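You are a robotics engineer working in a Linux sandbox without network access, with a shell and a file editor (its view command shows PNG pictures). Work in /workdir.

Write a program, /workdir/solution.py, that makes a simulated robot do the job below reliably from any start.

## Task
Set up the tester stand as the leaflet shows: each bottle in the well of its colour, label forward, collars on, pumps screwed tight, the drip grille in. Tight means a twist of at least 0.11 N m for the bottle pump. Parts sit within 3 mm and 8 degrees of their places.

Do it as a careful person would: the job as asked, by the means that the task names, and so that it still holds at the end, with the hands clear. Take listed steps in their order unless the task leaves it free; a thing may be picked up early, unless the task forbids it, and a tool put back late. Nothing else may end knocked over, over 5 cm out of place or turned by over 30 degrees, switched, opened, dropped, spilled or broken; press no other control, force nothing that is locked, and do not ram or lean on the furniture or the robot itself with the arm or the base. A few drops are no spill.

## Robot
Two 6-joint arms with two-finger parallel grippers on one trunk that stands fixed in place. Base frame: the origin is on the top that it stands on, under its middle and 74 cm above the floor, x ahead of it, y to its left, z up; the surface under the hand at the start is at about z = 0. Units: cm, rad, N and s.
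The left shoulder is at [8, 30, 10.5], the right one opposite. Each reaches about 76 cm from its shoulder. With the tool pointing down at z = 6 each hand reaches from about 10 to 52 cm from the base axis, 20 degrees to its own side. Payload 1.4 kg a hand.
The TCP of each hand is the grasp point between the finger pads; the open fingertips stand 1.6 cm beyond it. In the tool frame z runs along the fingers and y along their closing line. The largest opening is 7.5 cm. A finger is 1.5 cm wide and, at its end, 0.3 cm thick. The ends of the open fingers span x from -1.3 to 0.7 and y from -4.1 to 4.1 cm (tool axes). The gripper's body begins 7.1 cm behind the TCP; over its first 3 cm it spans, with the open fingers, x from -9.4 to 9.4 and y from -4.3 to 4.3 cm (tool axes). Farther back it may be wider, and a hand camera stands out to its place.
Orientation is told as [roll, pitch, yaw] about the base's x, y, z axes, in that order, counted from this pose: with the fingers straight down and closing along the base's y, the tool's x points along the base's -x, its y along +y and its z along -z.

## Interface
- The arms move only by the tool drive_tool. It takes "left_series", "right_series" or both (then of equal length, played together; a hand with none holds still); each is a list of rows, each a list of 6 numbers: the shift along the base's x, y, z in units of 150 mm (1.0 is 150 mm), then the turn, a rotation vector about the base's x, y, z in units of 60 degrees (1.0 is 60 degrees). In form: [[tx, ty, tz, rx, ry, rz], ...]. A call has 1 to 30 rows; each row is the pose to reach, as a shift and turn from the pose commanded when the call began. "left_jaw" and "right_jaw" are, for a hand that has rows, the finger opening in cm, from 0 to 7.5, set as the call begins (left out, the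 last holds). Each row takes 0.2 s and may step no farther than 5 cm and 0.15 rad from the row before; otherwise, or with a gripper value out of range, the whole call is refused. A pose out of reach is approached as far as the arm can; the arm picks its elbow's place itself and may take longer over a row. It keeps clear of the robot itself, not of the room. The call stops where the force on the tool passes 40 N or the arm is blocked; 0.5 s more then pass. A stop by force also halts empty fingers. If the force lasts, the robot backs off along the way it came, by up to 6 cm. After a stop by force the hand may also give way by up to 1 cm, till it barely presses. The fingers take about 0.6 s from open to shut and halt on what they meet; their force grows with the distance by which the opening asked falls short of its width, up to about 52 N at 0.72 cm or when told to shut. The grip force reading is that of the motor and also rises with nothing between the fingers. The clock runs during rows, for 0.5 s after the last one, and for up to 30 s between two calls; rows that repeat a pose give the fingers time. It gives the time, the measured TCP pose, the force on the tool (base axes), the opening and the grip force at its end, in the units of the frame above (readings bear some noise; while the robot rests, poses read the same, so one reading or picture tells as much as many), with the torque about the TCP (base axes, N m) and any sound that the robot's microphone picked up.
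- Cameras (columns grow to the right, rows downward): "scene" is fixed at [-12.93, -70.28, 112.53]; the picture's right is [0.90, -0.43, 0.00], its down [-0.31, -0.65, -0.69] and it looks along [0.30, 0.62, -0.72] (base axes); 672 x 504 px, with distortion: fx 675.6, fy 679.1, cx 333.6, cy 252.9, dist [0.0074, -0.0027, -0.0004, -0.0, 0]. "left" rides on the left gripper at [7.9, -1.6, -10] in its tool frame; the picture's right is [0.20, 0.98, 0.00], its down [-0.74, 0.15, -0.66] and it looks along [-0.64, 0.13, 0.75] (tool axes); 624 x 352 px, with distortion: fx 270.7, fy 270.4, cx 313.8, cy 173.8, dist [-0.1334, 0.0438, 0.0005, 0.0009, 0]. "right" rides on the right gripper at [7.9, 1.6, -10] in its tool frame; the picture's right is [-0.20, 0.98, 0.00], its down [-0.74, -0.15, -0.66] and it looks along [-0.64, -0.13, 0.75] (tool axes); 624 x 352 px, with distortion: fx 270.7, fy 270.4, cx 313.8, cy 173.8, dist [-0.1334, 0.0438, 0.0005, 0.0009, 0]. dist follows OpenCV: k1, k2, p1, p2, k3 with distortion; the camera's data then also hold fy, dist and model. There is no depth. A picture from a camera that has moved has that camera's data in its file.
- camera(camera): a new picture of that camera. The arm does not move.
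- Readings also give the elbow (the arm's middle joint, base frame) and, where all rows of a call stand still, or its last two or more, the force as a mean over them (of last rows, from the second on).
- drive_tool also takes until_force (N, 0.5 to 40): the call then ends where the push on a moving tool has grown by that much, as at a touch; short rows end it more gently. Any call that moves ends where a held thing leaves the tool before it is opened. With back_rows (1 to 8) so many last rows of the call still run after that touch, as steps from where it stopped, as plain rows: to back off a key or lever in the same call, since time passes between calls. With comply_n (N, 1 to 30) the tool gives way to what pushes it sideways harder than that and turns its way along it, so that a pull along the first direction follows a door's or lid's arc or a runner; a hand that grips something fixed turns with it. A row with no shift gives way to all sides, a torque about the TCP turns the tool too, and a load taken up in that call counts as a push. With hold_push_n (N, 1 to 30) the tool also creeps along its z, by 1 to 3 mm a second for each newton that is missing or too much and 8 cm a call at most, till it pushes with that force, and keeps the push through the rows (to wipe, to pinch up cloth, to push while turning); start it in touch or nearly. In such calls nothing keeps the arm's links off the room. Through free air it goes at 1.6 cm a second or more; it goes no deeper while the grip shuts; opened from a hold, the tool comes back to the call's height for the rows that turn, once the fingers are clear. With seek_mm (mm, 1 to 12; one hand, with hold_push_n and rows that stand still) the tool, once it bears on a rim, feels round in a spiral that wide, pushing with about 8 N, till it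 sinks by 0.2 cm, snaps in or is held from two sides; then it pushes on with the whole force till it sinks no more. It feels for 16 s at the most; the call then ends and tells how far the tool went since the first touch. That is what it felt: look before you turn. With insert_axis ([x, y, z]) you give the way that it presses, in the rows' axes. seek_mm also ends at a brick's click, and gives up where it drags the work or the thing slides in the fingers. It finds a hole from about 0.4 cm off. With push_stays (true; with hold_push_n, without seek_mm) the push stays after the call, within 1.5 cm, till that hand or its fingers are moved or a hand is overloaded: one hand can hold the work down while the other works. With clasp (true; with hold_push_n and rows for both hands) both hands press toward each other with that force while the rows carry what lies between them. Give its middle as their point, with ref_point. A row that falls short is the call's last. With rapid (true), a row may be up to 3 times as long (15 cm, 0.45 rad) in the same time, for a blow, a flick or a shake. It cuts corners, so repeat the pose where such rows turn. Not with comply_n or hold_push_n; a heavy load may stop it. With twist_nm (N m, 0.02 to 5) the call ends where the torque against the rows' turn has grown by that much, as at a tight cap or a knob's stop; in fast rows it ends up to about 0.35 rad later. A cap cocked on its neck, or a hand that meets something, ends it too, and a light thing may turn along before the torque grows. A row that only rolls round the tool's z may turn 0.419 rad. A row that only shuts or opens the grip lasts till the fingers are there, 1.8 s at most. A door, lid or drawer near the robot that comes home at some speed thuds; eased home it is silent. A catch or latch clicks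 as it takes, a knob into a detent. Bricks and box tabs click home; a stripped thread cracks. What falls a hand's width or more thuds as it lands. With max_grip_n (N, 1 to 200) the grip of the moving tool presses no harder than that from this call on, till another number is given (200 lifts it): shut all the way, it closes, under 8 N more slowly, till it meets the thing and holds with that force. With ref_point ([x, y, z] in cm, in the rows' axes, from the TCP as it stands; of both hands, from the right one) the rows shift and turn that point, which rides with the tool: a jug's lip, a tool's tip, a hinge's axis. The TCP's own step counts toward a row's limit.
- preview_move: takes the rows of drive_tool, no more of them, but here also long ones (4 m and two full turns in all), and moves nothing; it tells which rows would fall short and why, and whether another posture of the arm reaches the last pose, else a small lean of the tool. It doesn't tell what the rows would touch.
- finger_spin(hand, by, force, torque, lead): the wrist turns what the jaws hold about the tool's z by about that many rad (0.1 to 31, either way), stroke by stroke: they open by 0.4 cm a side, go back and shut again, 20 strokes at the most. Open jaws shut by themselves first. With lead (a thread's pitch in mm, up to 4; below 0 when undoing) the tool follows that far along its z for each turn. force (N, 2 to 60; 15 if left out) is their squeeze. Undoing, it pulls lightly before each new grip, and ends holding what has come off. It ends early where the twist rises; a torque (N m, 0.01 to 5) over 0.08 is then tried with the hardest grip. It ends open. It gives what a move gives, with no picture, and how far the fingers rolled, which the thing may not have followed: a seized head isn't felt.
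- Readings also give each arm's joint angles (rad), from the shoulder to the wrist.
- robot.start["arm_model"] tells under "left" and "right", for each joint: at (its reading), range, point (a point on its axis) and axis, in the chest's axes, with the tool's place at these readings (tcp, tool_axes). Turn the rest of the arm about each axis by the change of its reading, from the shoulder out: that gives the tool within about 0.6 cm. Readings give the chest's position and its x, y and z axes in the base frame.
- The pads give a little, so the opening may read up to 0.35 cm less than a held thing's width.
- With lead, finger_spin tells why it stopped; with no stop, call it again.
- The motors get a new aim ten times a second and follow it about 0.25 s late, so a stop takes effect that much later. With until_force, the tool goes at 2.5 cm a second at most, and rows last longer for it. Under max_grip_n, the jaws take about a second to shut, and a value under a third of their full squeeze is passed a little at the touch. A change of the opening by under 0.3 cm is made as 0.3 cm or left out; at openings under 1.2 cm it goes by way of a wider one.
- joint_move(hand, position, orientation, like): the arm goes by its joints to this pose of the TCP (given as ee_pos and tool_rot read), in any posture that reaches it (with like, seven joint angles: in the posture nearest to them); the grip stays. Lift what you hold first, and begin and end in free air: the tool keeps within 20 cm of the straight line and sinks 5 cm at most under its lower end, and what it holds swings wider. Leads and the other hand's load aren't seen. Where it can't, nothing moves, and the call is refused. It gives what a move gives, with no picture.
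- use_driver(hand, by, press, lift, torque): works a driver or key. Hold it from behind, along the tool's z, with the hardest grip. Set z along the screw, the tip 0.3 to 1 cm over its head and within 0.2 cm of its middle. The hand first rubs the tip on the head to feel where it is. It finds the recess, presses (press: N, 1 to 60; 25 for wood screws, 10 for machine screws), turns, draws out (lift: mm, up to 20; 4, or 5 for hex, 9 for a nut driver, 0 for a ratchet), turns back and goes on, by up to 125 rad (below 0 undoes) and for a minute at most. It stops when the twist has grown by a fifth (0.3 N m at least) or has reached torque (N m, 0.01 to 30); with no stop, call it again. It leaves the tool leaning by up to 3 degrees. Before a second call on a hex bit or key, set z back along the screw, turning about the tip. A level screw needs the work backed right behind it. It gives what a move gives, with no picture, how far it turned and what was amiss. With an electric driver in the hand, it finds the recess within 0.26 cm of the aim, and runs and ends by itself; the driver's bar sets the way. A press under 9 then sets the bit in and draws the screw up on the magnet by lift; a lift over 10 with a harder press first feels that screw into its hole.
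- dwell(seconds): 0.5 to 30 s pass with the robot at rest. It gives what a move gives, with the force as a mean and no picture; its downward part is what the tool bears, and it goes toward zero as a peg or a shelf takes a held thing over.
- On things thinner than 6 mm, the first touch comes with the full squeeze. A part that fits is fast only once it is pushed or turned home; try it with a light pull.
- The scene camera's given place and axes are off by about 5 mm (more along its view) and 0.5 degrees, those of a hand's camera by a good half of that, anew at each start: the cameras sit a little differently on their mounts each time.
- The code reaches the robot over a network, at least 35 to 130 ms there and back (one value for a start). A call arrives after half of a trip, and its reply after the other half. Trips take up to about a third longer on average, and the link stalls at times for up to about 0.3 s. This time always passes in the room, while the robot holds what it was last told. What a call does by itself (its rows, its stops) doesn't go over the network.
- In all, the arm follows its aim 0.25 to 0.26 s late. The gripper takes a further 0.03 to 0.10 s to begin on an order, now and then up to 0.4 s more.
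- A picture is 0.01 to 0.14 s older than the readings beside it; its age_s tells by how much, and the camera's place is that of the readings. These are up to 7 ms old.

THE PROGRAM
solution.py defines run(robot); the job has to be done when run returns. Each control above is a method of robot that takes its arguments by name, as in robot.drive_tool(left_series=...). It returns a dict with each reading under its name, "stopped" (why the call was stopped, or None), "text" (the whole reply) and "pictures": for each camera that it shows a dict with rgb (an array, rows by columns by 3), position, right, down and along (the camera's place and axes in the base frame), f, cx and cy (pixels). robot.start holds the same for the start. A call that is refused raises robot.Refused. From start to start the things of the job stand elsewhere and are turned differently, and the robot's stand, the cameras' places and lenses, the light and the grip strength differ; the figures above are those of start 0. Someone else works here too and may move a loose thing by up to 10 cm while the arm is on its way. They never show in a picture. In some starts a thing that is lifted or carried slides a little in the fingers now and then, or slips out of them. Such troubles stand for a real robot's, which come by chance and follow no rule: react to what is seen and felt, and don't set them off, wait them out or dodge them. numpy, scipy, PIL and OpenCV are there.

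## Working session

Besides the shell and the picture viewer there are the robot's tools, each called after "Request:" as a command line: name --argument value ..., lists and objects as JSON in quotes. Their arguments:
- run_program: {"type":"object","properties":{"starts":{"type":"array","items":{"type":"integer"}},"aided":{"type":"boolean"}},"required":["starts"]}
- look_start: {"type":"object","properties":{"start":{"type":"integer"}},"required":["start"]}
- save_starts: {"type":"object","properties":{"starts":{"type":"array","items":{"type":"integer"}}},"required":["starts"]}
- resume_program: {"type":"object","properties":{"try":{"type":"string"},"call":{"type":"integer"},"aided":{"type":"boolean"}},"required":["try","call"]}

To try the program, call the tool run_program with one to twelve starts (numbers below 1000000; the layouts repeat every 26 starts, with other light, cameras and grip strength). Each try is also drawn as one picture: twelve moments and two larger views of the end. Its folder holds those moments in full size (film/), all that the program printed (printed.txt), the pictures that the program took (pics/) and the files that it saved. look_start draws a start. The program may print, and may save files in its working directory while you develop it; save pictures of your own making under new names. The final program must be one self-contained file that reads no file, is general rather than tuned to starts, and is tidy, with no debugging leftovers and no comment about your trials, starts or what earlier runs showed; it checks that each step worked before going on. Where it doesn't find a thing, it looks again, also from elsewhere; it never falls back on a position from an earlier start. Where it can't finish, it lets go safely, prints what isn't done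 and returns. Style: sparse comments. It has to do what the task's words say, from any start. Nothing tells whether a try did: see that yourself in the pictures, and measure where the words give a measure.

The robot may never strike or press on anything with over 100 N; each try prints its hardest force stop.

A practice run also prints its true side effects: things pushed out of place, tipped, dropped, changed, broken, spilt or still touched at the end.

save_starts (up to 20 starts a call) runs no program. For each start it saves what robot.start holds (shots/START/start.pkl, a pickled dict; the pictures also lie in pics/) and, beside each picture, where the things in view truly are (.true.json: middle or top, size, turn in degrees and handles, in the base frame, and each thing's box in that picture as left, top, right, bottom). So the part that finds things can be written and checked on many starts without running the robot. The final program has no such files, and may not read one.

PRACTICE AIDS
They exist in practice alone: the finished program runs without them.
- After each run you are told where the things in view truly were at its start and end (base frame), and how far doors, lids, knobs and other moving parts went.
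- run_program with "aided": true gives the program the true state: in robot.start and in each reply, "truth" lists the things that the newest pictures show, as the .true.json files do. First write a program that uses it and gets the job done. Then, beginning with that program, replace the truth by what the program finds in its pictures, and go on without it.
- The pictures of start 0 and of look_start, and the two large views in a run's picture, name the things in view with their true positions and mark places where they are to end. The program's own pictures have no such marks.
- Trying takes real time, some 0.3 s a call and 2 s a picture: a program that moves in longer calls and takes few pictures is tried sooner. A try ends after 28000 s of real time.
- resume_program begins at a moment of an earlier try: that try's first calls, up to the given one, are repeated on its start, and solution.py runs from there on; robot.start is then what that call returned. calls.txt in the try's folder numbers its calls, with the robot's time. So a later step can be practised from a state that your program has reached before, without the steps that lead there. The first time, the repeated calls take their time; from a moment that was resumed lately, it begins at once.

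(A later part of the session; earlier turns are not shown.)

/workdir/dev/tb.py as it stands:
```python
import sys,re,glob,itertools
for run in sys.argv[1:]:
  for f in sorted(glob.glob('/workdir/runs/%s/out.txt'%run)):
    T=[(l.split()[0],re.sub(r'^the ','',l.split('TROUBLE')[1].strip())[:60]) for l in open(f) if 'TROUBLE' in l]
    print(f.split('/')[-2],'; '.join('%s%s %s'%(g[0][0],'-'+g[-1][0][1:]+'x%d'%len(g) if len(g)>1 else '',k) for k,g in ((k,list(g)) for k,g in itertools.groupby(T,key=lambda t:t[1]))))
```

Request:
run_program --starts '[3032,3012,3014,3016,3017,3018,3019,3020,3021,3022,3023,3024]' --aided true

```text
start 3032: the program ran to its end; ended at 1269 s after 831 calls; force stops 0; side effects: none; picture: runs/044_start3032/film.png
truly, at the start (base frame, cm): blue tester bottle middle [79.2, 40.0, 5.7], turned 15.0 degrees; tester collar middle [22.4, 30.5, 0.5], turned -27.0 degrees; orange tester bottle middle [79.0, 13.6, 5.7], turned -177.0 degrees; tester collar middle [31.8, 28.5, 0.5], turned 99.0 degrees; green tester bottle middle [70.9, 23.3, 5.7], turned 112.0 degrees; tester collar middle [57.2, 8.5, 0.5], turned -157.0 degrees; pink tester bottle middle [62.5, 32.7, 5.7], turned -3.0 degrees; tester collar middle [46.1, 6.1, 0.5], turned -154.0 degrees; drip grille middle [46.7, 52.6, 0.7], turned 43.0 degrees; bottle pump middle [31.4, 27.1, 1.5], turned 59.0 degrees; bottle pump middle [55.4, 8.3, 1.9], turned -46.0 degrees; bottle pump middle [5.2, 11.3, 1.5], turned 92.0 degrees; bottle pump middle [29.0, -1.6, 1.5], turned 9.0 degrees; leaflet middle [53.0, -16.0, 13.3], turned -138.0 degrees
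truly, at the end (base frame, cm): blue tester bottle middle [50.8, 20.4, 6.5], turned -137.0 degrees; tester collar middle [33.4, 3.0, 10.3], turned -13.0 degrees; orange tester bottle middle [45.0, 14.6, 6.5], turned -137.0 degrees; tester collar middle [39.2, 8.8, 10.3], turned -143.0 degrees; green tester bottle middle [39.2, 8.8, 6.5], turned -137.0 degrees; tester collar middle [50.8, 20.4, 10.3], turned -145.0 degrees; pink tester bottle middle [33.4, 3.0, 6.5], turned -137.0 degrees; tester collar middle [45.0, 14.5, 10.3], turned 115.0 degrees; drip grille middle [37.7, 16.1, 3.3], turned 45.0 degrees; bottle pump middle [33.9, 3.5, 9.3], turned 137.0 degrees; bottle pump middle [44.6, 13.9, 9.3], turned -28.0 degrees; bottle pump middle [51.5, 20.6, 9.3], turned 107.0 degrees; bottle pump middle [39.9, 8.8, 9.3], turned 95.0 degrees; gift tray middle [-30.8, -54.1, 1.8], turned -135.0 degrees
The tester stand is set up. troubles 3 crash 0 t 1269 wall 1478 cpu 136

start 3012: the program ran to its end; ended at 1231 s after 773 calls; force stops 0; side effects: none; picture: runs/044_start3012/film.png
truly, at the start (base frame, cm): blue tester bottle middle [40.0, 21.9, 5.7], turned -71.0 degrees; tester collar middle [17.0, -35.6, 0.5], turned -126.0 degrees; orange tester bottle middle [36.6, 10.4, 5.7], turned -62.0 degrees; tester collar middle [22.1, -8.6, 0.5], turned -46.0 degrees; green tester bottle middle [50.9, 0.1, 5.7], turned 112.0 degrees; tester collar middle [21.8, -19.1, 0.5], turned -44.0 degrees; pink tester bottle middle [40.9, -1.5, 5.7], turned 175.0 degrees; tester collar middle [49.8, -25.5, 0.5], turned -53.0 degrees; drip grille middle [21.4, 10.6, 0.7], turned 88.0 degrees; bottle pump middle [54.1, -14.0, 1.3], turned -20.0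 degrees; bottle pump middle [39.4, -68.9, 1.5], turned -143.0 degrees; bottle pump middle [50.6, -17.9, 1.7], turned -45.0 degrees; bottle pump middle [53.2, -28.9, 1.6], turned -46.0 degrees; leaflet middle [65.8, -18.4, 13.3], turned -92.0 degrees; sealed cotton pads carton middle [68.0, 32.0, 4.5], turned -89.0 degrees; sealed tint gloves carton middle [68.0, 60.0, 4.5], turned -82.0 degrees
truly, at the end (base frame, cm): blue tester bottle middle [36.5, -9.7, 6.5], turned -92.0 degrees; tester collar middle [36.5, -18.0, 10.3], turned -115.0 degrees; orange tester bottle middle [36.5, -17.9, 6.5], turned -92.0 degrees; tester collar middle [36.4, -26.0, 10.3], turned -94.0 degrees; green tester bottle middle [36.5, -26.1, 6.5], turned -92.0 degrees; tester collar middle [36.6, -34.3, 10.3], turned -33.0 degrees; pink tester bottle middle [36.5, -34.3, 6.5], turned -92.0 degrees; tester collar middle [36.5, -9.7, 10.3], turned -53.0 degrees; drip grille middle [30.2, -22.0, 3.3], turned 90.0 degrees; bottle pump middle [37.1, -33.9, 9.3], turned 119.0 degrees; bottle pump middle [36.4, -25.4, 9.3], turned -175.0 degrees; bottle pump middle [36.8, -9.0, 9.3], turned 158.0 degrees; bottle pump middle [36.7, -17.2, 9.3], turned 162.0 degrees; small mirror middle [45.5, 72.8, 4.7], turned -110.0 degrees
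The tester stand is set up. troubles 2 crash 0 t 1231 wall 1420 cpu 131

start 3014: the program ran to its end; ended at 1041 s after 658 calls; force stops 0; side effects: none; picture: runs/044_start3014/film.png
truly, at the start (base frame, cm): blue tester bottle middle [35.8, 73.6, 5.7], turned -96.0 degrees; tester collar middle [21.7, 5.1, 0.5], turned -101.0 degrees; orange tester bottle middle [43.6, 69.4, 5.7], turned -5.0 degrees; tester collar middle [22.5, 24.7, 0.5], turned -49.0 degrees; green tester bottle middle [25.4, 52.0, 5.7], turned 178.0 degrees; tester collar middle [45.7, 34.3, 0.5], turned -70.0 degrees; pink tester bottle middle [42.9, 52.3, 5.7], turned 132.0 degrees; tester collar middle [40.8, 1.8, 0.5], turned 162.0 degrees; drip grille middle [10.1, 51.7, 0.7], turned 101.0 degrees; bottle pump middle [44.9, 7.2, 1.7], turned 132.0 degrees; bottle pump middle [22.0, 12.3, 1.5], turned -87.0 degrees; bottle pump middle [44.3, -4.8, 1.5], turned 91.0 degrees; bottle pump middle [37.8, -21.5, 1.5], turned -85.0 degrees; leaflet middle [66.4, 14.3, 13.3], turned -90.0 degrees
truly, at the end (base frame, cm): blue tester bottle middle [36.5, 35.3, 6.5], turned -92.0 degrees; tester collar middle [36.5, 10.8, 10.3], turned -116.0 degrees; orange tester bottle middle [36.5, 27.1, 6.5], turned -92.0 degrees; tester collar middle [36.5, 27.1, 10.3], turned -64.0 degrees; green tester bottle middle [36.5, 18.9, 6.5], turned -92.0 degrees; tester collar middle [36.5, 35.4, 10.3], turned -28.0 degrees; pink tester bottle middle [36.5, 10.7, 6.5], turned -92.0 degrees; tester collar middle [36.5, 18.9, 10.3], turned -161.0 degrees; drip grille middle [30.2, 23.0, 3.3], turned -90.0 degrees; bottle pump middle [37.1, 35.7, 9.3], turned 127.0 degrees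; bottle pump middle [36.8, 11.4, 9.3], turned 155.0 degrees; bottle pump middle [36.5, 19.6, 9.3], turned 180.0 degrees; bottle pump middle [36.3, 27.8, 9.3], turned -160.0 degrees; detangler middle [17.5, -70.5, 4.0], turned -80.0 degrees; gift tray middle [31.5, -75.0, 1.8], turned -90.0 degrees; bath foam middle [9.5, -75.5, 4.0], turned -85.0 degrees
The tester stand is set up. troubles 1 crash 0 t 1040 wall 1283 cpu 108

start 3016: the program ran to its end; ended at 1295 s after 811 calls; force stops 0; side effects: none; picture: runs/044_start3016/film.png
truly, at the start (base frame, cm): blue tester bottle middle [31.9, 49.2, 5.7], turned -8.0 degrees; tester collar middle [45.2, 25.1, 0.5], turned 11.0 degrees; orange tester bottle middle [25.4, 53.0, 5.7], turned -94.0 degrees; tester collar middle [46.0, 32.1, 0.5], turned 158.0 degrees; green tester bottle middle [10.7, 65.5, 5.7], turned 29.0 degrees; tester collar middle [14.0, -8.3, 0.5], turned -33.0 degrees; pink tester bottle middle [5.7, 54.3, 5.7], turned 173.0 degrees; tester collar middle [16.8, 14.9, 0.5], turned -101.0 degrees; drip grille middle [21.0, 33.1, 0.7], turned -101.0 degrees; bottle pump middle [47.2, 2.2, 1.5], turned -116.0 degrees; bottle pump middle [41.1, 27.7, 3.8], turned -64.0 degrees; bottle pump middle [17.3, 3.7, 1.5], turned -88.0 degrees; bottle pump middle [28.6, 1.4, 1.5], turned -119.0 degrees; leaflet middle [64.8, 18.8, 13.3], turned -91.0 degrees
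truly, at the end (base frame, cm): blue tester bottle middle [36.5, 35.3, 6.5], turned -92.0 degrees; tester collar middle [36.5, 35.3, 10.3], turned -52.0 degrees; orange tester bottle middle [36.5, 27.1, 6.5], turned -92.0 degrees; tester collar middle [36.5, 18.9, 10.3], turned -146.0 degrees; green tester bottle middle [36.5, 18.9, 6.5], turned -92.0 degrees; tester collar middle [36.4, 10.7, 10.3], turned 13.0 degrees; pink tester bottle middle [36.5, 10.7, 6.5], turned -92.0 degrees; tester collar middle [36.5, 27.1, 10.3], turned -74.0 degrees; drip grille middle [30.1, 23.0, 3.3], turned 90.0 degrees; bottle pump middle [37.0, 35.9, 9.3], turned 140.0 degrees; bottle pump middle [37.0, 26.6, 9.3], turned 47.0 degrees; bottle pump middle [36.8, 19.6, 9.3], turned 156.0 degrees; bottle pump middle [36.4, 11.4, 9.3], turned -174.0 degrees; detangler middle [17.5, -70.5, 4.0], turned -80.0 degrees; gift tray middle [31.5, -75.0, 1.8], turned -90.0 degrees; bath foam middle [9.5, -75.5, 4.0], turned -85.0 degrees
The tester stand is set up. troubles 5 crash 0 t 1295 wall 1530 cpu 155

start 3017: the program ran to its end; ended at 1142 s after 658 calls; force stops 0; side effects: none; picture: runs/044_start3017/film.png
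truly, at the start (base frame, cm): blue tester bottle middle [28.5, 55.7, 5.7], turned -55.0 degrees; tester collar middle [17.5, 29.9, 0.5], turned 56.0 degrees; orange tester bottle middle [15.4, 58.4, 5.7], turned 70.0 degrees; tester collar middle [38.6, 2.5, 0.5], turned -13.0 degrees; green tester bottle middle [43.6, 53.3, 5.7], turned -60.0 degrees; tester collar middle [44.3, 0.3, 0.5], turned 14.0 degrees; pink tester bottle middle [39.3, 61.8, 5.7], turned 78.0 degrees; tester collar middle [17.7, 20.2, 0.5], turned -47.0 degrees; drip grille middle [33.7, 45.9, 0.7], turned -5.0 degrees; bottle pump middle [47.1, 17.9, 1.5], turned -29.0 degrees; bottle pump middle [44.8, 2.0, 1.5], turned 76.0 degrees; bottle pump middle [16.8, 15.4, 1.5], turned 92.0 degrees; bottle pump middle [18.1, -4.2, 1.5], turned 177.0 degrees; leaflet middle [65.4, 13.1, 13.3], turned -90.0 degrees
truly, at the end (base frame, cm): blue tester bottle middle [36.5, 35.3, 6.5], turned -92.0 degrees; tester collar middle [36.6, 18.9, 10.3], turned -140.0 degrees; orange tester bottle middle [36.5, 27.1, 6.5], turned -92.0 degrees; tester collar middle [36.5, 27.1, 10.3], turned 107.0 degrees; green tester bottle middle [36.5, 18.9, 6.5], turned -92.0 degrees; tester collar middle [36.5, 35.3, 10.3], turned -168.0 degrees; pink tester bottle middle [36.5, 10.7, 6.5], turned -92.0 degrees; tester collar middle [36.5, 10.7, 10.3], turned -35.0 degrees; drip grille middle [30.2, 22.9, 3.3], turned -90.0 degrees; bottle pump middle [37.1, 27.6, 9.3], turned 131.0 degrees; bottle pump middle [37.1, 35.8, 9.3], turned 126.0 degrees; bottle pump middle [36.8, 11.3, 9.3], turned 157.0 degrees; bottle pump middle [36.4, 19.6, 9.3], turned -170.0 degrees; detangler middle [17.5, -70.5, 4.0],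 turned -80.0 degrees; gift tray middle [31.5, -75.0, 1.8], turned -90.0 degrees; bath foam middle [9.5, -75.5, 4.0], turned -85.0 degrees
The tester stand is set up. troubles 5 crash 0 t 1142 wall 1389 cpu 145

start 3018: the program ran to its end; ended at 1099 s after 659 calls; force stops 0; side effects: none; picture: runs/044_start3018/film.png
truly, at the start (base frame, cm): blue tester bottle middle [54.1, 6.3, 5.7], turned -66.0 degrees; tester collar middle [46.3, -28.8, 0.5], turned -115.0 degrees; orange tester bottle middle [25.7, -2.9, 5.7], turned -154.0 degrees; tester collar middle [39.9, -4.0, 0.5], turned 51.0 degrees; green tester bottle middle [19.7, 19.9, 5.7], turned -43.0 degrees; tester collar middle [46.1, -37.3, 0.5], turned 111.0 degrees; pink tester bottle middle [46.5, 12.7, 5.7], turned 84.0 degrees; tester collar middle [18.5, -26.6, 0.5], turned 46.0 degrees; drip grille middle [20.9, 8.0, 0.7], turned -5.0 degrees; bottle pump middle [14.9, -45.2, 1.5], turned -5.0 degrees; bottle pump middle [45.0, -56.4, 1.5], turned 108.0 degrees; bottle pump middle [36.4, -68.5, 1.5], turned 87.0 degrees; bottle pump middle [28.2, -45.1, 1.5], turned -112.0 degrees; leaflet middle [66.0, -32.1, 13.3], turned -90.0 degrees; sealed cotton pads carton middle [68.0, 27.0, 4.5], turned -89.0 degrees; sealed tint gloves carton middle [68.0, 55.0, 4.5], turned -82.0 degrees
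truly, at the end (base frame, cm): blue tester bottle middle [36.5, -14.7, 6.5], turned -92.0 degrees; orange tester bottle middle [36.5, -22.9, 6.5], turned -92.0 degrees; tester collar middle [36.5, -31.1, 10.3], turned 32.0 degrees; green tester bottle middle [36.5, -31.1, 6.5], turned -92.0 degrees; tester collar middle [36.5, -39.3, 10.3], turned 168.0 degrees; pink tester bottle middle [36.5, -39.3, 6.5], turned -92.0 degrees; tester collar middle [36.6, -14.7, 10.3], turned -130.0 degrees; drip grille middle [30.1, -27.0, 3.3], turned 90.0 degrees; bottle pump middle [36.9, -14.1, 9.3], turned 143.0 degrees; bottle pump middle [36.8, -22.3, 9.3], turned 153.0 degrees; bottle pump middle [36.6, -30.4, 9.3], turned 170.0 degrees; bottle pump middle [36.8, -38.6, 9.3], turned 153.0 degrees; small mirror middle [45.5, 67.8, 4.7], turned -110.0 degrees; grooved post middle [47.0, 78.0, 5.2], turned -98.0 degrees
The tester stand is set up. troubles 4 crash 0 t 1099 wall 1301 cpu 123

start 3019: the program ran to its end; ended at 425 s after 212 calls; force stops 0; side effects: none; picture: runs/044_start3019/film.png
truly, at the start (base frame, cm): blue tester bottle middle [12.8, 16.7, 5.7], turned -115.0 degrees; tester collar middle [9.2, 9.6, 0.5], turned -22.0 degrees; orange tester bottle middle [32.2, 12.6, 5.7], turned 130.0 degrees; tester collar middle [50.8, -4.5, 0.5], turned 164.0 degrees; green tester bottle middle [8.4, -4.2, 5.7], turned -100.0 degrees; tester collar middle [54.7, -15.8, 0.5], turned 23.0 degrees; pink tester bottle middle [24.2, 23.5, 5.7], turned 126.0 degrees; tester collar middle [35.6, -24.3, 0.5], turned 151.0 degrees; drip grille middle [-13.0, 18.4, 0.7], turned -31.0 degrees; bottle pump middle [33.4, -35.4, 1.5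], turned -131.0 degrees; bottle pump middle [42.0, 9.5, 1.3], turned 27.0 degrees; bottle pump middle [35.5, -26.3, 2.6], turned -122.0 degrees; bottle pump middle [40.9, 7.3, 1.9], turned -172.0 degrees; leaflet middle [49.7, 19.0, 13.3], turned -49.0 degrees; sealed cotton pads carton middle [14.8, 60.1, 4.5], turned -44.0 degrees
truly, at the end (base frame, cm): blue tester bottle middle [12.8, 16.7, 5.7], turned -115.0 degrees; tester collar middle [9.2, 9.6, 0.5], turned -22.0 degrees; orange tester bottle middle [32.2, 12.6, 5.7], turned 130.0 degrees; tester collar middle [50.8, -4.5, 0.5], turned 164.0 degrees; green tester bottle middle [8.4, -4.2, 5.7], turned -100.0 degrees; tester collar middle [54.7, -15.8, 0.5], turned 23.0 degrees; pink tester bottle middle [24.2, 23.5, 5.7], turned 126.0 degrees; tester collar middle [35.6, -24.3, 0.5], turned 151.0 degrees; drip grille middle [-11.1, 14.4, 0.7], turned 71.0 degrees; bottle pump middle [33.4, -35.4, 1.5], turned -131.0 degrees; bottle pump middle [42.0, 9.5, 1.3], turned 27.0 degrees; bottle pump middle [35.5, -26.3, 2.6], turned -122.0 degrees; bottle pump middle [40.9, 7.3, 1.9], turned -172.0 degrees; sealed cotton pads carton middle [14.8, 60.1, 4.5], turned -44.0 degrees
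Not done: 4 pump(s) not in place troubles 31 crash 0 t 424 wall 616 cpu 96

start 3020: the program ran to its end; ended at 1101 s after 708 calls; force stops 0; side effects: none; picture: runs/044_start3020/film.png
truly, at the start (base frame, cm): blue tester bottle middle [41.4, 3.0, 5.7], turned -67.0 degrees; tester collar middle [43.7, -6.6, 0.5], turned -39.0 degrees; orange tester bottle middle [32.9, 16.9, 5.7], turned -69.0 degrees; tester collar middle [24.5, -9.8, 0.5], turned 146.0 degrees; green tester bottle middle [42.1, 14.8, 5.7], turned 31.0 degrees; tester collar middle [16.1, -17.1, 0.5], turned 4.0 degrees; pink tester bottle middle [46.1, -14.1, 5.7], turned 100.0 degrees; tester collar middle [42.9, -66.2, 0.5], turned 141.0 degrees; drip grille middle [15.1, 5.0, 0.7], turned -105.0 degrees; bottle pump middle [18.9, -56.5, 1.5], turned -106.0 degrees; bottle pump middle [20.4, -63.9, 1.5], turned 147.0 degrees; bottle pump middle [18.5, -38.4, 1.5], turned -46.0 degrees; bottle pump middle [20.5, -48.8, 1.5], turned -103.0 degrees; leaflet middle [64.2, -35.6, 13.3], turned -90.0 degrees; sealed cotton pads carton middle [68.0, 27.0, 4.5], turned -89.0 degrees; sealed tint gloves carton middle [68.0, 55.0, 4.5], turned -82.0 degrees
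truly, at the end (base frame, cm): blue tester bottle middle [36.5, -14.7, 6.5], turned -92.0 degrees; orange tester bottle middle [36.5, -22.9, 6.5], turned -92.0 degrees; tester collar middle [36.5, -31.0, 10.3], turned 158.0 degrees; green tester bottle middle [36.5, -31.1, 6.5], turned -92.0 degrees; pink tester bottle middle [36.5, -39.3, 6.5], turned -92.0 degrees; tester collar middle [36.5, -39.3, 10.3], turned 165.0 degrees; drip grille middle [30.2, -27.0, 3.3], turned -90.0 degrees; bottle pump middle [36.7, -38.6, 9.3], turned 165.0 degrees; grooved post middle [47.0, 78.0, 5.2], turned -98.0 degrees; leaflet middle [64.2, -35.6, 13.3], turned -90.0 degrees
The tester stand is set up. troubles 1 crash 0 t 1100 wall 1308 cpu 114

start 3021: the program ran to its end; ended at 1206 s after 743 calls; force stops 0; side effects: none; picture: runs/044_start3021/film.png
truly, at the start (base frame, cm): blue tester bottle middle [53.8, 48.6, 5.7], turned 70.0 degrees; tester collar middle [22.7, 7.7, 0.5], turned -66.0 degrees; orange tester bottle middle [49.0, 38.0, 5.7], turned 66.0 degrees; tester collar middle [16.4, 13.4, 0.5], turned 84.0 degrees; green tester bottle middle [33.1, 37.5, 5.7], turned 111.0 degrees; tester collar middle [48.5, -1.4, 0.5], turned -86.0 degrees; pink tester bottle middle [47.9, 8.9, 5.7], turned 145.0 degrees; tester collar middle [12.2, 3.3, 0.5], turned 73.0 degrees; drip grille middle [16.2, 47.1, 0.7], turned -98.0 degrees; bottle pump middle [36.1, -2.5, 4.3], turned 23.0 degrees; bottle pump middle [19.2, -16.5, 1.5], turned 97.0 degrees; bottle pump middle [49.1, 30.0, 1.6], turned 4.0 degrees; bottle pump middle [16.5, -8.4, 1.5], turned -123.0 degrees; leaflet middle [64.8, 1.3, 13.3], turned -86.0 degrees
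truly, at the end (base frame, cm): blue tester bottle middle [36.5, 25.3, 6.5], turned -92.0 degrees; tester collar middle [36.5, 8.9, 10.3], turned -161.0 degrees; orange tester bottle middle [36.5, 17.1, 6.5], turned -92.0 degrees; tester collar middle [36.4, 17.1, 10.3], turned -172.0 degrees; green tester bottle middle [36.5, 8.9, 6.5], turned -92.0 degrees; tester collar middle [36.5, 0.7, 10.3], turned -60.0 degrees; pink tester bottle middle [36.5, 0.7, 6.5], turned -92.0 degrees; tester collar middle [36.6, 25.3, 10.3], turned 116.0 degrees; drip grille middle [30.2, 13.0, 3.3], turned 90.0 degrees; bottle pump middle [36.1, 17.7, 9.3], turned -146.0 degrees; bottle pump middle [37.2, 25.6, 9.3], turned 115.0 degrees; bottle pump middle [37.1, 1.1, 9.3], turned 125.0 degrees; bottle pump middle [36.6, 9.6, 9.3], turned 171.0 degrees; detangler middle [17.5, -80.5, 4.0], turned -80.0 degrees; gift tray middle [31.5, -85.0, 1.8], turned -90.0 degrees; bath foam middle [9.5, -85.5, 4.0], turned -85.0 degrees
The tester stand is set up. troubles 7 crash 0 t 1206 wall 1437 cpu 153

start 3022: the program ran to its end; ended at 1148 s after 717 calls; force stops 0; side effects: none; picture: runs/044_start3022/film.png
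truly, at the start (base frame, cm): blue tester bottle middle [64.7, 15.7, 5.7], turned -126.0 degrees; tester collar middle [24.4, 40.0, 0.5], turned 91.0 degrees; orange tester bottle middle [62.8, 43.2, 5.7], turned 72.0 degrees; tester collar middle [15.3, 24.4, 0.5], turned -2.0 degrees; green tester bottle middle [66.9, 36.3, 5.7], turned 6.0 degrees; tester collar middle [38.2, -1.2, 0.5], turned 159.0 degrees; pink tester bottle middle [30.9, 33.6, 5.7], turned -124.0 degrees; tester collar middle [8.7, 11.9, 0.5], turned -22.0 degrees; drip grille middle [53.3, 50.3, 0.7], turned -155.0 degrees; bottle pump middle [41.6, 3.8, 1.5], turned 105.0 degrees; bottle pump middle [53.9, 7.5, 1.6], turned -29.0 degrees; bottle pump middle [28.6, 14.6, 1.5], turned -81.0 degrees; bottle pump middle [13.4, 12.1, 1.5], turned 103.0 degrees; leaflet middle [55.9, -12.8, 13.3], turned -127.0 degrees
truly, at the end (base frame, cm): blue tester bottle middle [50.8, 20.4, 6.5], turned -137.0 degrees; tester collar middle [39.1, 8.8, 10.3], turned 14.0 degrees; orange tester bottle middle [45.0, 14.6, 6.5], turned -137.0 degrees; tester collar middle [44.9, 14.5, 10.3], turned -138.0 degrees; green tester bottle middle [39.2, 8.8, 6.5], turned -137.0 degrees; tester collar middle [50.8, 20.4, 10.3], turned 5.0 degrees; pink tester bottle middle [33.4, 3.0, 6.5], turned -135.0 degrees; tester collar middle [33.3, 3.0, 10.3], turned -23.0 degrees; drip grille middle [37.6, 16.1, 3.3], turned -135.0 degrees; bottle pump middle [39.9, 8.8, 9.3], turned 93.0 degrees; bottle pump middle [33.9, 3.5, 9.3], turned 131.0 degrees; bottle pump middle [45.3, 15.2, 9.3], turned 155.0 degrees; bottle pump middle [51.4, 20.7, 9.3], turned 123.0 degrees; gift tray middle [-30.8, -54.1, 1.8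], turned -135.0 degrees
The tester stand is set up. troubles 1 crash 0 t 1147 wall 1372 cpu 122

start 3023: the program ran to its end; ended at 1265 s after 792 calls; force stops 0; side effects: none; picture: runs/044_start3023/film.png
truly, at the start (base frame, cm): blue tester bottle middle [69.5, 35.6, 5.7], turned -48.0 degrees; tester collar middle [58.7, 30.9, 0.5], turned -105.0 degrees; orange tester bottle middle [33.0, 19.9, 5.7], turned 104.0 degrees; tester collar middle [14.0, 17.6, 0.5], turned -125.0 degrees; green tester bottle middle [61.9, 18.3, 5.7], turned -58.0 degrees; tester collar middle [56.2, 9.1, 0.5], turned -34.0 degrees; pink tester bottle middle [66.7, 28.1, 5.7], turned -168.0 degrees; tester collar middle [27.5, -4.8, 0.5], turned 28.0 degrees; drip grille middle [43.2, 43.7, 0.7], turned 74.0 degrees; bottle pump middle [35.9, -9.3, 1.5], turned -29.0 degrees; bottle pump middle [26.4, 11.9, 1.5], turned -79.0 degrees; bottle pump middle [24.5, 4.0, 1.5], turned -7.0 degrees; bottle pump middle [33.4, -4.1, 1.2], turned -51.0 degrees; leaflet middle [57.5, -11.1, 13.3], turned -135.0 degrees
truly, at the end (base frame, cm): blue tester bottle middle [50.8, 20.4, 6.5], turned -137.0 degrees; tester collar middle [44.9, 14.6, 10.3], turned -75.0 degrees; orange tester bottle middle [45.0, 14.6, 6.5], turned -137.0 degrees; tester collar middle [39.1, 8.8, 10.3], turned 51.0 degrees; green tester bottle middle [39.2, 8.8, 6.5], turned -137.0 degrees; tester collar middle [33.4, 2.9, 10.3], turned -67.0 degrees; pink tester bottle middle [33.4, 3.0, 6.5], turned -137.0 degrees; tester collar middle [50.8, 20.3, 10.3], turned 32.0 degrees; drip grille middle [37.6, 16.1, 3.3], turned 45.0 degrees; bottle pump middle [45.7, 14.5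, 9.3], turned 81.0 degrees; bottle pump middle [51.4, 20.6, 9.3], turned 109.0 degrees; bottle pump middle [32.8, 3.4, 9.3], turned -126.0 degrees; bottle pump middle [39.9, 8.7, 9.3], turned 82.0 degrees; gift tray middle [-30.8, -54.1, 1.8], turned -135.0 degrees
The tester stand is set up. troubles 5 crash 0 t 1264 wall 1453 cpu 178

start 3024: the program ran to its end; ended at 1361 s after 818 calls; force stops 0; side effects: none; picture: runs/044_start3024/film.png
truly, at the start (base frame, cm): blue tester bottle middle [57.7, 30.9, 5.7], turned -41.0 degrees; tester collar middle [25.1, 0.7, 0.5], turned 82.0 degrees; orange tester bottle middle [20.0, 26.4, 5.7], turned -81.0 degrees; tester collar middle [22.0, -28.8, 0.5], turned -166.0 degrees; green tester bottle middle [46.9, 6.0, 5.7], turned -121.0 degrees; tester collar middle [12.2, 6.2, 0.5], turned -158.0 degrees; pink tester bottle middle [18.2, 19.1, 5.7], turned -147.0 degrees; tester collar middle [12.1, -4.5, 0.5], turned 46.0 degrees; drip grille middle [35.3, 32.2, 0.7], turned -76.0 degrees; bottle pump middle [15.3, -14.6, 1.5], turned 111.0 degrees; bottle pump middle [27.4, -23.4, 1.5], turned -14.0 degrees; bottle pump middle [43.3, -39.3, 1.5], turned -122.0 degrees; bottle pump middle [31.6, -27.9, 1.5], turned 100.0 degrees; sealed cotton pads carton middle [68.0, 47.0, 4.5], turned -89.0 degrees; leaflet middle [63.0, -3.1, 13.3], turned -84.0 degrees
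truly, at the end (base frame, cm): blue tester bottle middle [36.5, 5.3, 6.5], turned -92.0 degrees; tester collar middle [36.5, -19.2, 10.3], turned 83.0 degrees; orange tester bottle middle [36.5, -2.9, 6.5], turned -92.0 degrees; tester collar middle [36.5, -2.9, 10.3], turned -64.0 degrees; green tester bottle middle [36.5, -11.1, 6.5], turned -92.0 degrees; tester collar middle [36.5, 5.3, 10.3], turned -177.0 degrees; pink tester bottle middle [36.5, -19.3, 6.5], turned -92.0 degrees; tester collar middle [36.6, -11.1, 10.3], turned 31.0 degrees; drip grille middle [30.3, -6.9, 3.3], turned -90.0 degrees; bottle pump middle [36.6, 6.0, 9.3], turned 171.0 degrees; bottle pump middle [37.0, -2.4, 9.3], turned 134.0 degrees; bottle pump middle [37.1, -19.0, 9.3], turned 117.0 degrees; bottle pump middle [37.0, -10.6, 9.3], turned 132.0 degrees
The tester stand is set up. troubles 6 crash 0 t 1361 wall 1547 cpu 206
```

```bash
cd /workdir/dev; grep -H EDGED ../runs/044_*/out.txt | cut -d_ -f2 | cut -c1-100; python tb.py '044_*' | cut -c1-200; grep -v "^the\|hover\|^no \|  turn" ../runs/044_start3019/out.txt | head -60 | cut -c1-150; tail -12 ../runs/044_start3020/out.txt | cut -c1-130
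```

```text
044_start3012 #569 right arm can't reach so far; #661 no pump can be taken
044_start3014 #564 pump has slid in the fingers
044_start3016 #117 green bottle is not seen where it was; #571 pump lies otherwise than it seemed; #680 no pump can be taken; #683 pump is not seen where it was; #693 fingers closed to 0.0 cm on the p
044_start3017 #48 grille is not seen where it was; #157 left arm was stopped in row 19 (left hand): the held thing l; #164 no bottle can be taken; #168 orange bottle is not seen where it was; #259 no 
044_start3018 #326-478x2 right arm finds no free way; #558 no pump can be taken; #580 pump lies otherwise than it seemed
044_start3019 #74 grille is not seen where it was; #83 grille has slid in the fingers; #83-84x2 left arm finds no free way; #85 there is no place for the grille as it is held; #109-155x11 left arm fin
044_start3020 #603 no pump can be taken
044_start3021 #148 no bottle can be taken; #153 pump is not seen where it was; #155 no bottle can be taken; #158 pump is not seen where it was; #162 no bottle can be taken; #633 pump is not seen where
044_start3022 #121 left hand doesn't get to the green bottle
044_start3023 #241 collar is not seen where it was; #285 pump is not seen where it was; #288 no collar can be taken; #341 fingers closed to 0.0 cm on the collar; #695 pump lies otherwise than it seeme
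044_start3024 #572 no pump can be taken; #575 pump is not seen where it was; #686 right hand doesn't get to the pump; #686 no pump can be taken; #693 right hand doesn't get to the pump; #695 no pump c
044_start3032 #85 grille has slid in the fingers; #241 left hand doesn't get to the orange bottle; #352 no collar can be taken
#71 work 178.0 []
#71 PICK grille left cost 6.3 lean 8 open 6.0 FINAL [-13.  19.   2.] t 178
#74   doubt grille [-13.  19.   2.]
#74 TROUBLE the grille is not seen where it was 
#74 PICK grille left cost 8.1 lean 24 open 6.0 FINAL [-13.  18.   0.] t 201
#83   load True q 0.51 (0.99 0.02 0.37|-0.1 2.3 0.8)
#83 TROUBLE the grille has slid in the fingers 
#83 PUT grille left cost 1.9 lean 26 open 5.9 FINAL t 216
#83 TROUBLE the left arm finds no free way 
#84 PUT grille left cost 1.9 lean 26 open 5.9 FINAL t 219
#84 TROUBLE the left arm finds no free way 
#85 TROUBLE there is no place for the grille as it is held 
#85 PUT grille left cost 8.7 lean 26 open 5.9 spot [-39. -17.] t 222
#88   load True q 0.41 (-0.18 0.08 -0.39|0.2 -1.9 -0.1)
#92   sink -0.7 False (0.18 -0.41 0.49|-0.8 -1.1 -0.6) [3.4, 5.6, 19.3]
#96   doubt grille [-11.  13.   0.]
#96   doubt grille [-11.  13.   0.]
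#101 PICK grille left cost 14.4 lean 8 open 6.0 FINAL [-11.  13.   0.] t 256
#109   held w 3.53 q 0.72 (-0.13 -0.10 0.10|0.2 -0.0 0.4)
#109 PUT grille left cost 1.2 lean 8 open 5.9 FINAL t 268
#109 TROUBLE the left arm finds no free way 
#110 PUT grille left cost 1.2 lean 8 open 5.9 FINAL t 271
#110 TROUBLE the left arm finds no free way 
#111 PUT grille left cost 1.2 lean 8 open 5.9 FINAL t 273
#111 TROUBLE the left arm finds no free way 
#112 PUT grille left cost 7.1 lean 8 open 5.9 spot [-38. -16.] t 276
#118   sink -0.7 False (-0.44 0.25 0.42|0.6 1.2 -0.1) [-0.3, 1.0, 14.6]
#122 PICK grille left cost 20.9 lean 8 open 6.0 FINAL [-10.  13.   0.] t 288
#130   held w 3.53 q 0.72 (-0.12 -0.11 0.07|0.1 -0.6 0.4)
#130 PUT grille left cost 1.2 lean 9 open 5.9 FINAL t 296
#130 TROUBLE the left arm finds no free way 
#131 PUT grille left cost 1.2 lean 9 open 5.9 FINAL t 299
#131 TROUBLE the left arm finds no free way 
#132 PUT grille left cost 1.2 lean 9 open 5.9 FINAL t 302
#132 TROUBLE the left arm finds no free way 
#133 PUT grille left cost 19.6 lean 9 open 4.6 spot [  2. -19.] t 304
#133 TROUBLE the left arm finds no free way 
#134 PUT grille left cost 5.3 lean 9 open 5.9 spot [-38. -17.] t 307
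#140   sink -0.7 False (-0.33 -0.26 0.45|-0.5 0.9 0.1) [-0.1, 1.7, 18.6]
#144 PICK grille left cost 28.2 lean 8 open 6.0 FINAL [-11.  12.   1.] t 321
#152   held w 3.53 q 0.72 (-0.00 -0.03 0.20|0.1 0.6 -0.1)
#152 PUT grille left cost 1.6 lean 7 open 5.9 FINAL t 329
#152 TROUBLE the left arm finds no free way 
#153 PUT grille left cost 1.6 lean 7 open 5.9 FINAL t 332
#153 TROUBLE the left arm finds no free way 
#154 PUT grille left cost 1.6 lean 7 open 5.9 FINAL t 335
#154 TROUBLE the left arm finds no free way 
#155 PUT grille left cost 11.1 lean 7 open 5.9 spot [ -5. -21.] t 338
#155 TROUBLE the left arm finds no free way 
#156 TROUBLE there is no place for the grille as it is held 
#156 TROUBLE there is no place for the grille as it is held 
#156 PUT grille left cost 7.5 lean 7 open 5.9 spot [-40. -17.] t 341
#156 TROUBLE the left arm finds no free way 
#157 PUT grille left cost 11.3 lean 7 open 5.9 spot [ -3. -21.] t 343
#157 TROUBLE the left arm finds no free way 
#158 PUT grille left cost 5.9 lean 7 open 5.9 spot [-38. -17.] t 346
#160   load True q 0.67 (-0.06 0.01 -0.35|0.0 4.0 0.1)
#164   sink -0.7 False (-0.30 -0.17 0.46|-0.6 1.1 0.1) [-1.6, 0.5, 18.5]
#168 PICK grille left cost 44.2 lean 8 open 6.0 FINAL [-10.  12.   1.] t 359
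#176   held w 3.53 q 0.72 (0.15 -0.11 0.07|0.2 0.6 0.0)
#676   turn r -416 0.15 False wound 484 seen 115 TRUE [37.2, -30.8, 9.5] yaw 113.0 tilt 0
#682   turn r -229 0.15 False wound 658 seen -59 TRUE [35.9, -31.4, 9.4] yaw -59.0 tilt 0
#689   turn r -55 0.15 False wound 713 seen -114 TRUE [35.8, -30.8, 9.3] yaw -113.0 tilt 0
#695   turn r -52 0.25 True wound 730 seen -131 TRUE [35.9, -30.6, 9.3] yaw -130.0 tilt 0
#703   turn r -52 0.25 True wound 731 seen -132 TRUE [36.0, -30.6, 9.3] yaw -131.0 tilt 0
#706   SEAT grille True (0.04 -0.07 -0.06|-0.6 -0.1 0.1)
#706 work 1097.8 []
#708   LAST blue bottle None
#708   LAST orange bottle None
#708   LAST pink bottle q 0.58 share 0.61
#708   LAST green bottle None
The tester stand is set up.
```

View /workdir/runs/044_start3019/film.png

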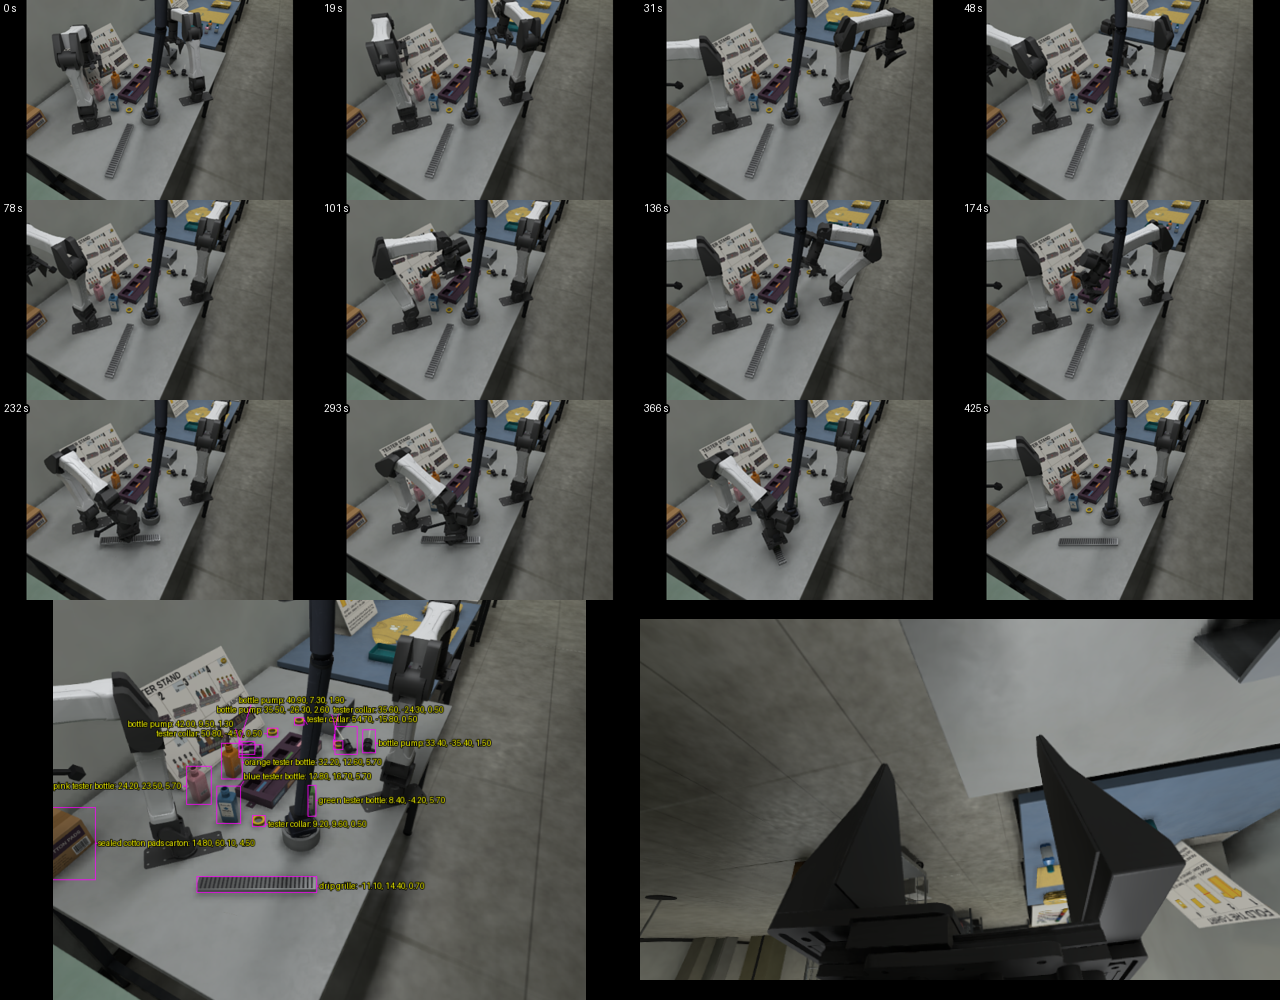

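```bash
cd /workdir/dev; sed -n '1,/^class Arm/p' p4.py; grep -n "^MAST\|^FEET\|^TRUNK\|^LOWER\|^UPPER\|^BASES" -A1 p?.py | cut -c1-200; grep -H "PUT grille\|free way" ../runs/0[34]*_start{3,29,2005,2031,55,1043,1017}/out.txt 2>/dev/null | cut -c1-130 | head -20
```

```text
# ---------------------------------------------------------------- keeping clear

FAR = 4.0
MAST = np.array([(0, 0, 2, 6.0), (0, 0, 7, 4.2), (-0.5, 0, 11, 3.8)] + [(-0.25 * z, 0, z, 4.0) for z in range(16, 60, 5)])
FEET = [np.array([(x, y + side, 2.5, 4.0) for side in (-6.5, 6.5)]) for x, y, _ in BASES.values()]
# the robot's own guard holds a hand off these balls, going by the readings
TRUNK = [MAST, *FEET, *(np.array([(x, y, z, 6.5) for z in (3, 11)]) for x, y, _ in BASES.values())]


def distance_to(solid, points):
    d = np.abs((points - solid.frame[:3, 3]) @ solid.frame[:3, :3]) - solid.half
    x, y = d[..., 0] + solid.radius, d[..., 1] + solid.radius
    side = np.hypot(np.maximum(x, 0), np.maximum(y, 0)) + np.minimum(np.maximum(x, y), 0) - solid.radius
    return np.hypot(np.maximum(side, 0), np.maximum(d[..., 2], 0)) + np.minimum(np.maximum(side, d[..., 2]), 0)


class Room:
    """What one arm has to keep clear of: things, and the balls of the mast and the other arm."""

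    def __init__(self, arm, things, balls, ground=0.0):
        self.arm, self.balls, self.ground = arm, balls, ground
        self.solids = [(solid, thing.MARGIN * (k == 0)) for thing in things for k, solid in enumerate(thing.solids())]

    def gaps(self, balls):
        """For each set of balls, the least distance to anything but the table, up to FAR."""
        shape, balls = balls.shape[:-1], balls.reshape(-1, 4)
        gaps = np.full(len(balls), FAR)
        low, high = (balls[:, :3] - balls[:, 3:] - FAR).T.copy(), (balls[:, :3] + balls[:, 3:] + FAR).T.copy()

        def near(centre, size):
            a, b = centre - size, centre + size
            k = np.flatnonzero((low[2] < b[2]) & (low[1] < b[1]) & (high[1] > a[1]))
            return k[(low[0, k] < b[0]) & (high[0, k] > a[0])]

        for solid, margin in self.solids:
            k = near(solid.frame[:3, 3], np.abs(solid.frame[:3, :3]) @ solid.half)
            if len(k):
                gaps[k] = np.minimum(gaps[k], distance_to(solid, balls[k, :3]) - balls[k, 3] - margin)
        for group in self.balls:
            a, b = (group[:, :3] - group[:, 3:]).min(0), (group[:, :3] + group[:, 3:]).max(0)
            k = near((a + b) / 2, (b - a) / 2)
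            if len(k):
                gaps[k] = np.minimum(gaps[k], (cdist(balls[k, :3], group[:, :3]) - group[:, 3]).min(1) - balls[k, 3])
        return gaps.reshape(shape).min(-1)

    def clearance(self, q, at_tool, table=0.0):
        """The arm's least distance to the room and to itself; the table counts as that much farther unless it is hit."""
        if not len(q):
            return np.zeros(0)
        base, own = self.arm.base, sum(map(len, LINK_BALLS.values()))
        balls = arm_balls(base, q, at_tool)
        hand = balls[:, own:]
        column = np.hypot(norm(hand[..., :2] - base[:2]), np.maximum(hand[..., 2] - 12, 0)) - 7.3 - hand[..., 3]
        folded = norm(hand[:, ::3, None, :3] - balls[:, None, :8, :3]) - hand[:, ::3, None, 3] - balls[:, None, :8, 3]
        tip = forward(base, q)[:, None, :3, 3]
        balls[..., 3] += 0.04 * np.clip(norm(balls[..., :3] - tip) - 3, 0, 25)
        floor = (balls[:, own - 5:, 2] - balls[:, own - 5:, 3]).min(1) - self.ground
        return np.min([self.gaps(balls), floor + table * (floor > -0.05), column.min(1), folded.min((1, 2)) + 0.5], 0)


def travel(a, b):
    """Roughly how many rows it takes from one posture to another."""
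    return norm((b - a) * (11, 10, 9, 7, 7, 6))


def route(room, start, goal, at_tool, pool, cruise, upright=None):
    """Postures that lead clear of the room from start to goal, at the height cruise where that is no long way round."""
    base = room.arm.base
    ends = room.clearance(np.array([start, goal]), at_tool, 0.5)

    def between(a, b):
        return a + (b - a) * np.linspace(0, 1, 3 + int(2.2 * travel(a, b)))[:, None]

    def passable(q):
        tools = forward(base, q)
        grown = [gap - 0.25 + 0.12 * travel(end, q) for gap, end in zip(ends, (start, goal))]
        good = room.clearance(q, at_tool, 0.5) >= np.minimum(2.2, np.minimum(*grown))
        return good if upright is None else good & (tools[:, 2, :3] @ upright[0] > math.cos(upright[1]))

    raised = [end + (0, -lift, bend, pitch, 0, 0) for end in (start, (start + goal) / 2, goal) for lift, bend, pitch in
              ((0.06, 0, 0.06), (0.12, 0, 0.1), (0.25, 0, 0.1), (0.3, -0.15, 0.1), (0.45, 0.1, 0.1), (0.5, -0.2, 0.2))]
    nearest = pool[np.argsort(travel(start, pool) + travel(goal, pool))]
    for count in (6, 60, 160):
        nodes = np.r_[raised, nearest[:3 * count:3]]
        nodes = nodes[slack(nodes) > 0.1]
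        nodes = np.r_[[start, goal], nodes[passable(nodes)] if len(nodes) else nodes]
        heights = [carry(forward(base, nodes[:, None] * share + nodes * (1 - share)), at_tool[::9, :3])[..., 2].min(-1)
                   for share in (0.17, 0.5, 0.83)]
        toll = np.interp(heights, (0, cruise, 50), (0.15 * cruise, 0, 1.5)).mean(0)
        cost = travel(nodes[:, None], nodes) * (1 + toll) + 3
        known = set()
        for _ in range(40 + count):
            before = dijkstra(cost, indices=0, return_predecessors=True)[1]
            if before[1] < 0:
                break
            way = [1]
            while way[0]:
                way.insert(0, before[way[0]])
            for a, b in zip(way, way[1:]):
                if (a, b) not in known and not passable(between(nodes[a], nodes[b])).all():
                    cost[a, b] = cost[b, a] = np.inf
                    break
                known.add((a, b))
            else:
                return nodes[way[1:]]
    return None


# ---------------------------------------------------------------- driving an arm

class Trouble(Exception):
    """A step did not work; it is looked at and tried anew."""


class HemmedIn(Trouble):
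    def __init__(self, arm, how):
        super().__init__(f"the {arm.hand} arm {how}")
        self.arm = arm


class Arm:
p0.py:123:UPPER_ARM, FOREARM, WRIST = 26.4, (24.5, 6.0), 7.4
p0.py:124:BASES = {"left": np.array([6.0, 30.0, 10.5]), "right": np.array([6.0, -30.0, 10.5])}
p0.py-125-HOME = np.array([0, 0.44, 1.31, 1.39, 0, 0])
p0.py:126:LOWER = np.array([-2.58, -1.536, 0.035, -1.536, -1.536, -2.059])
p0.py:127:UPPER = np.array([2.58, 2.059, 3.054, 1.536, 1.536, 2.059])
p0.py-128-
--
p4.py:6:MAST = np.array([(0, 0, 2, 6.0), (0, 0, 7, 4.2), (-0.5, 0, 11, 3.8)] + [(-0.25 * z, 0, z, 4.0) for z in range(16, 60, 5)])
p4.py:7:FEET = [np.array([(x, y + side, 2.5, 4.0) for side in (-6.5, 6.5)]) for x, y, _ in BASES.values()]
p4.py-8-# the robot's own guard holds a hand off these balls, going by the readings
p4.py:9:TRUNK = [MAST, *FEET, *(np.array([(x, y, z, 6.5) for z in (3, 11)]) for x, y, _ in BASES.values())]
p4.py-10-
../runs/036_start2005/out.txt:#83 PUT grille left cost 1.1 lean 8 open 5.9 FINAL t 218
../runs/036_start2005/out.txt:the left arm finds no free way
../runs/036_start2005/out.txt:#83 TROUBLE the left arm finds no free way 
../runs/036_start2005/out.txt:#84 PUT grille left cost 1.1 lean 8 open 5.9 FINAL t 221
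../runs/036_start2005/out.txt:the left arm finds no free way
../runs/036_start2005/out.txt:#84 TROUBLE the left arm finds no free way 
../runs/036_start2005/out.txt:#85 PUT grille left cost 1.1 lean 8 open 5.9 FINAL t 224
```

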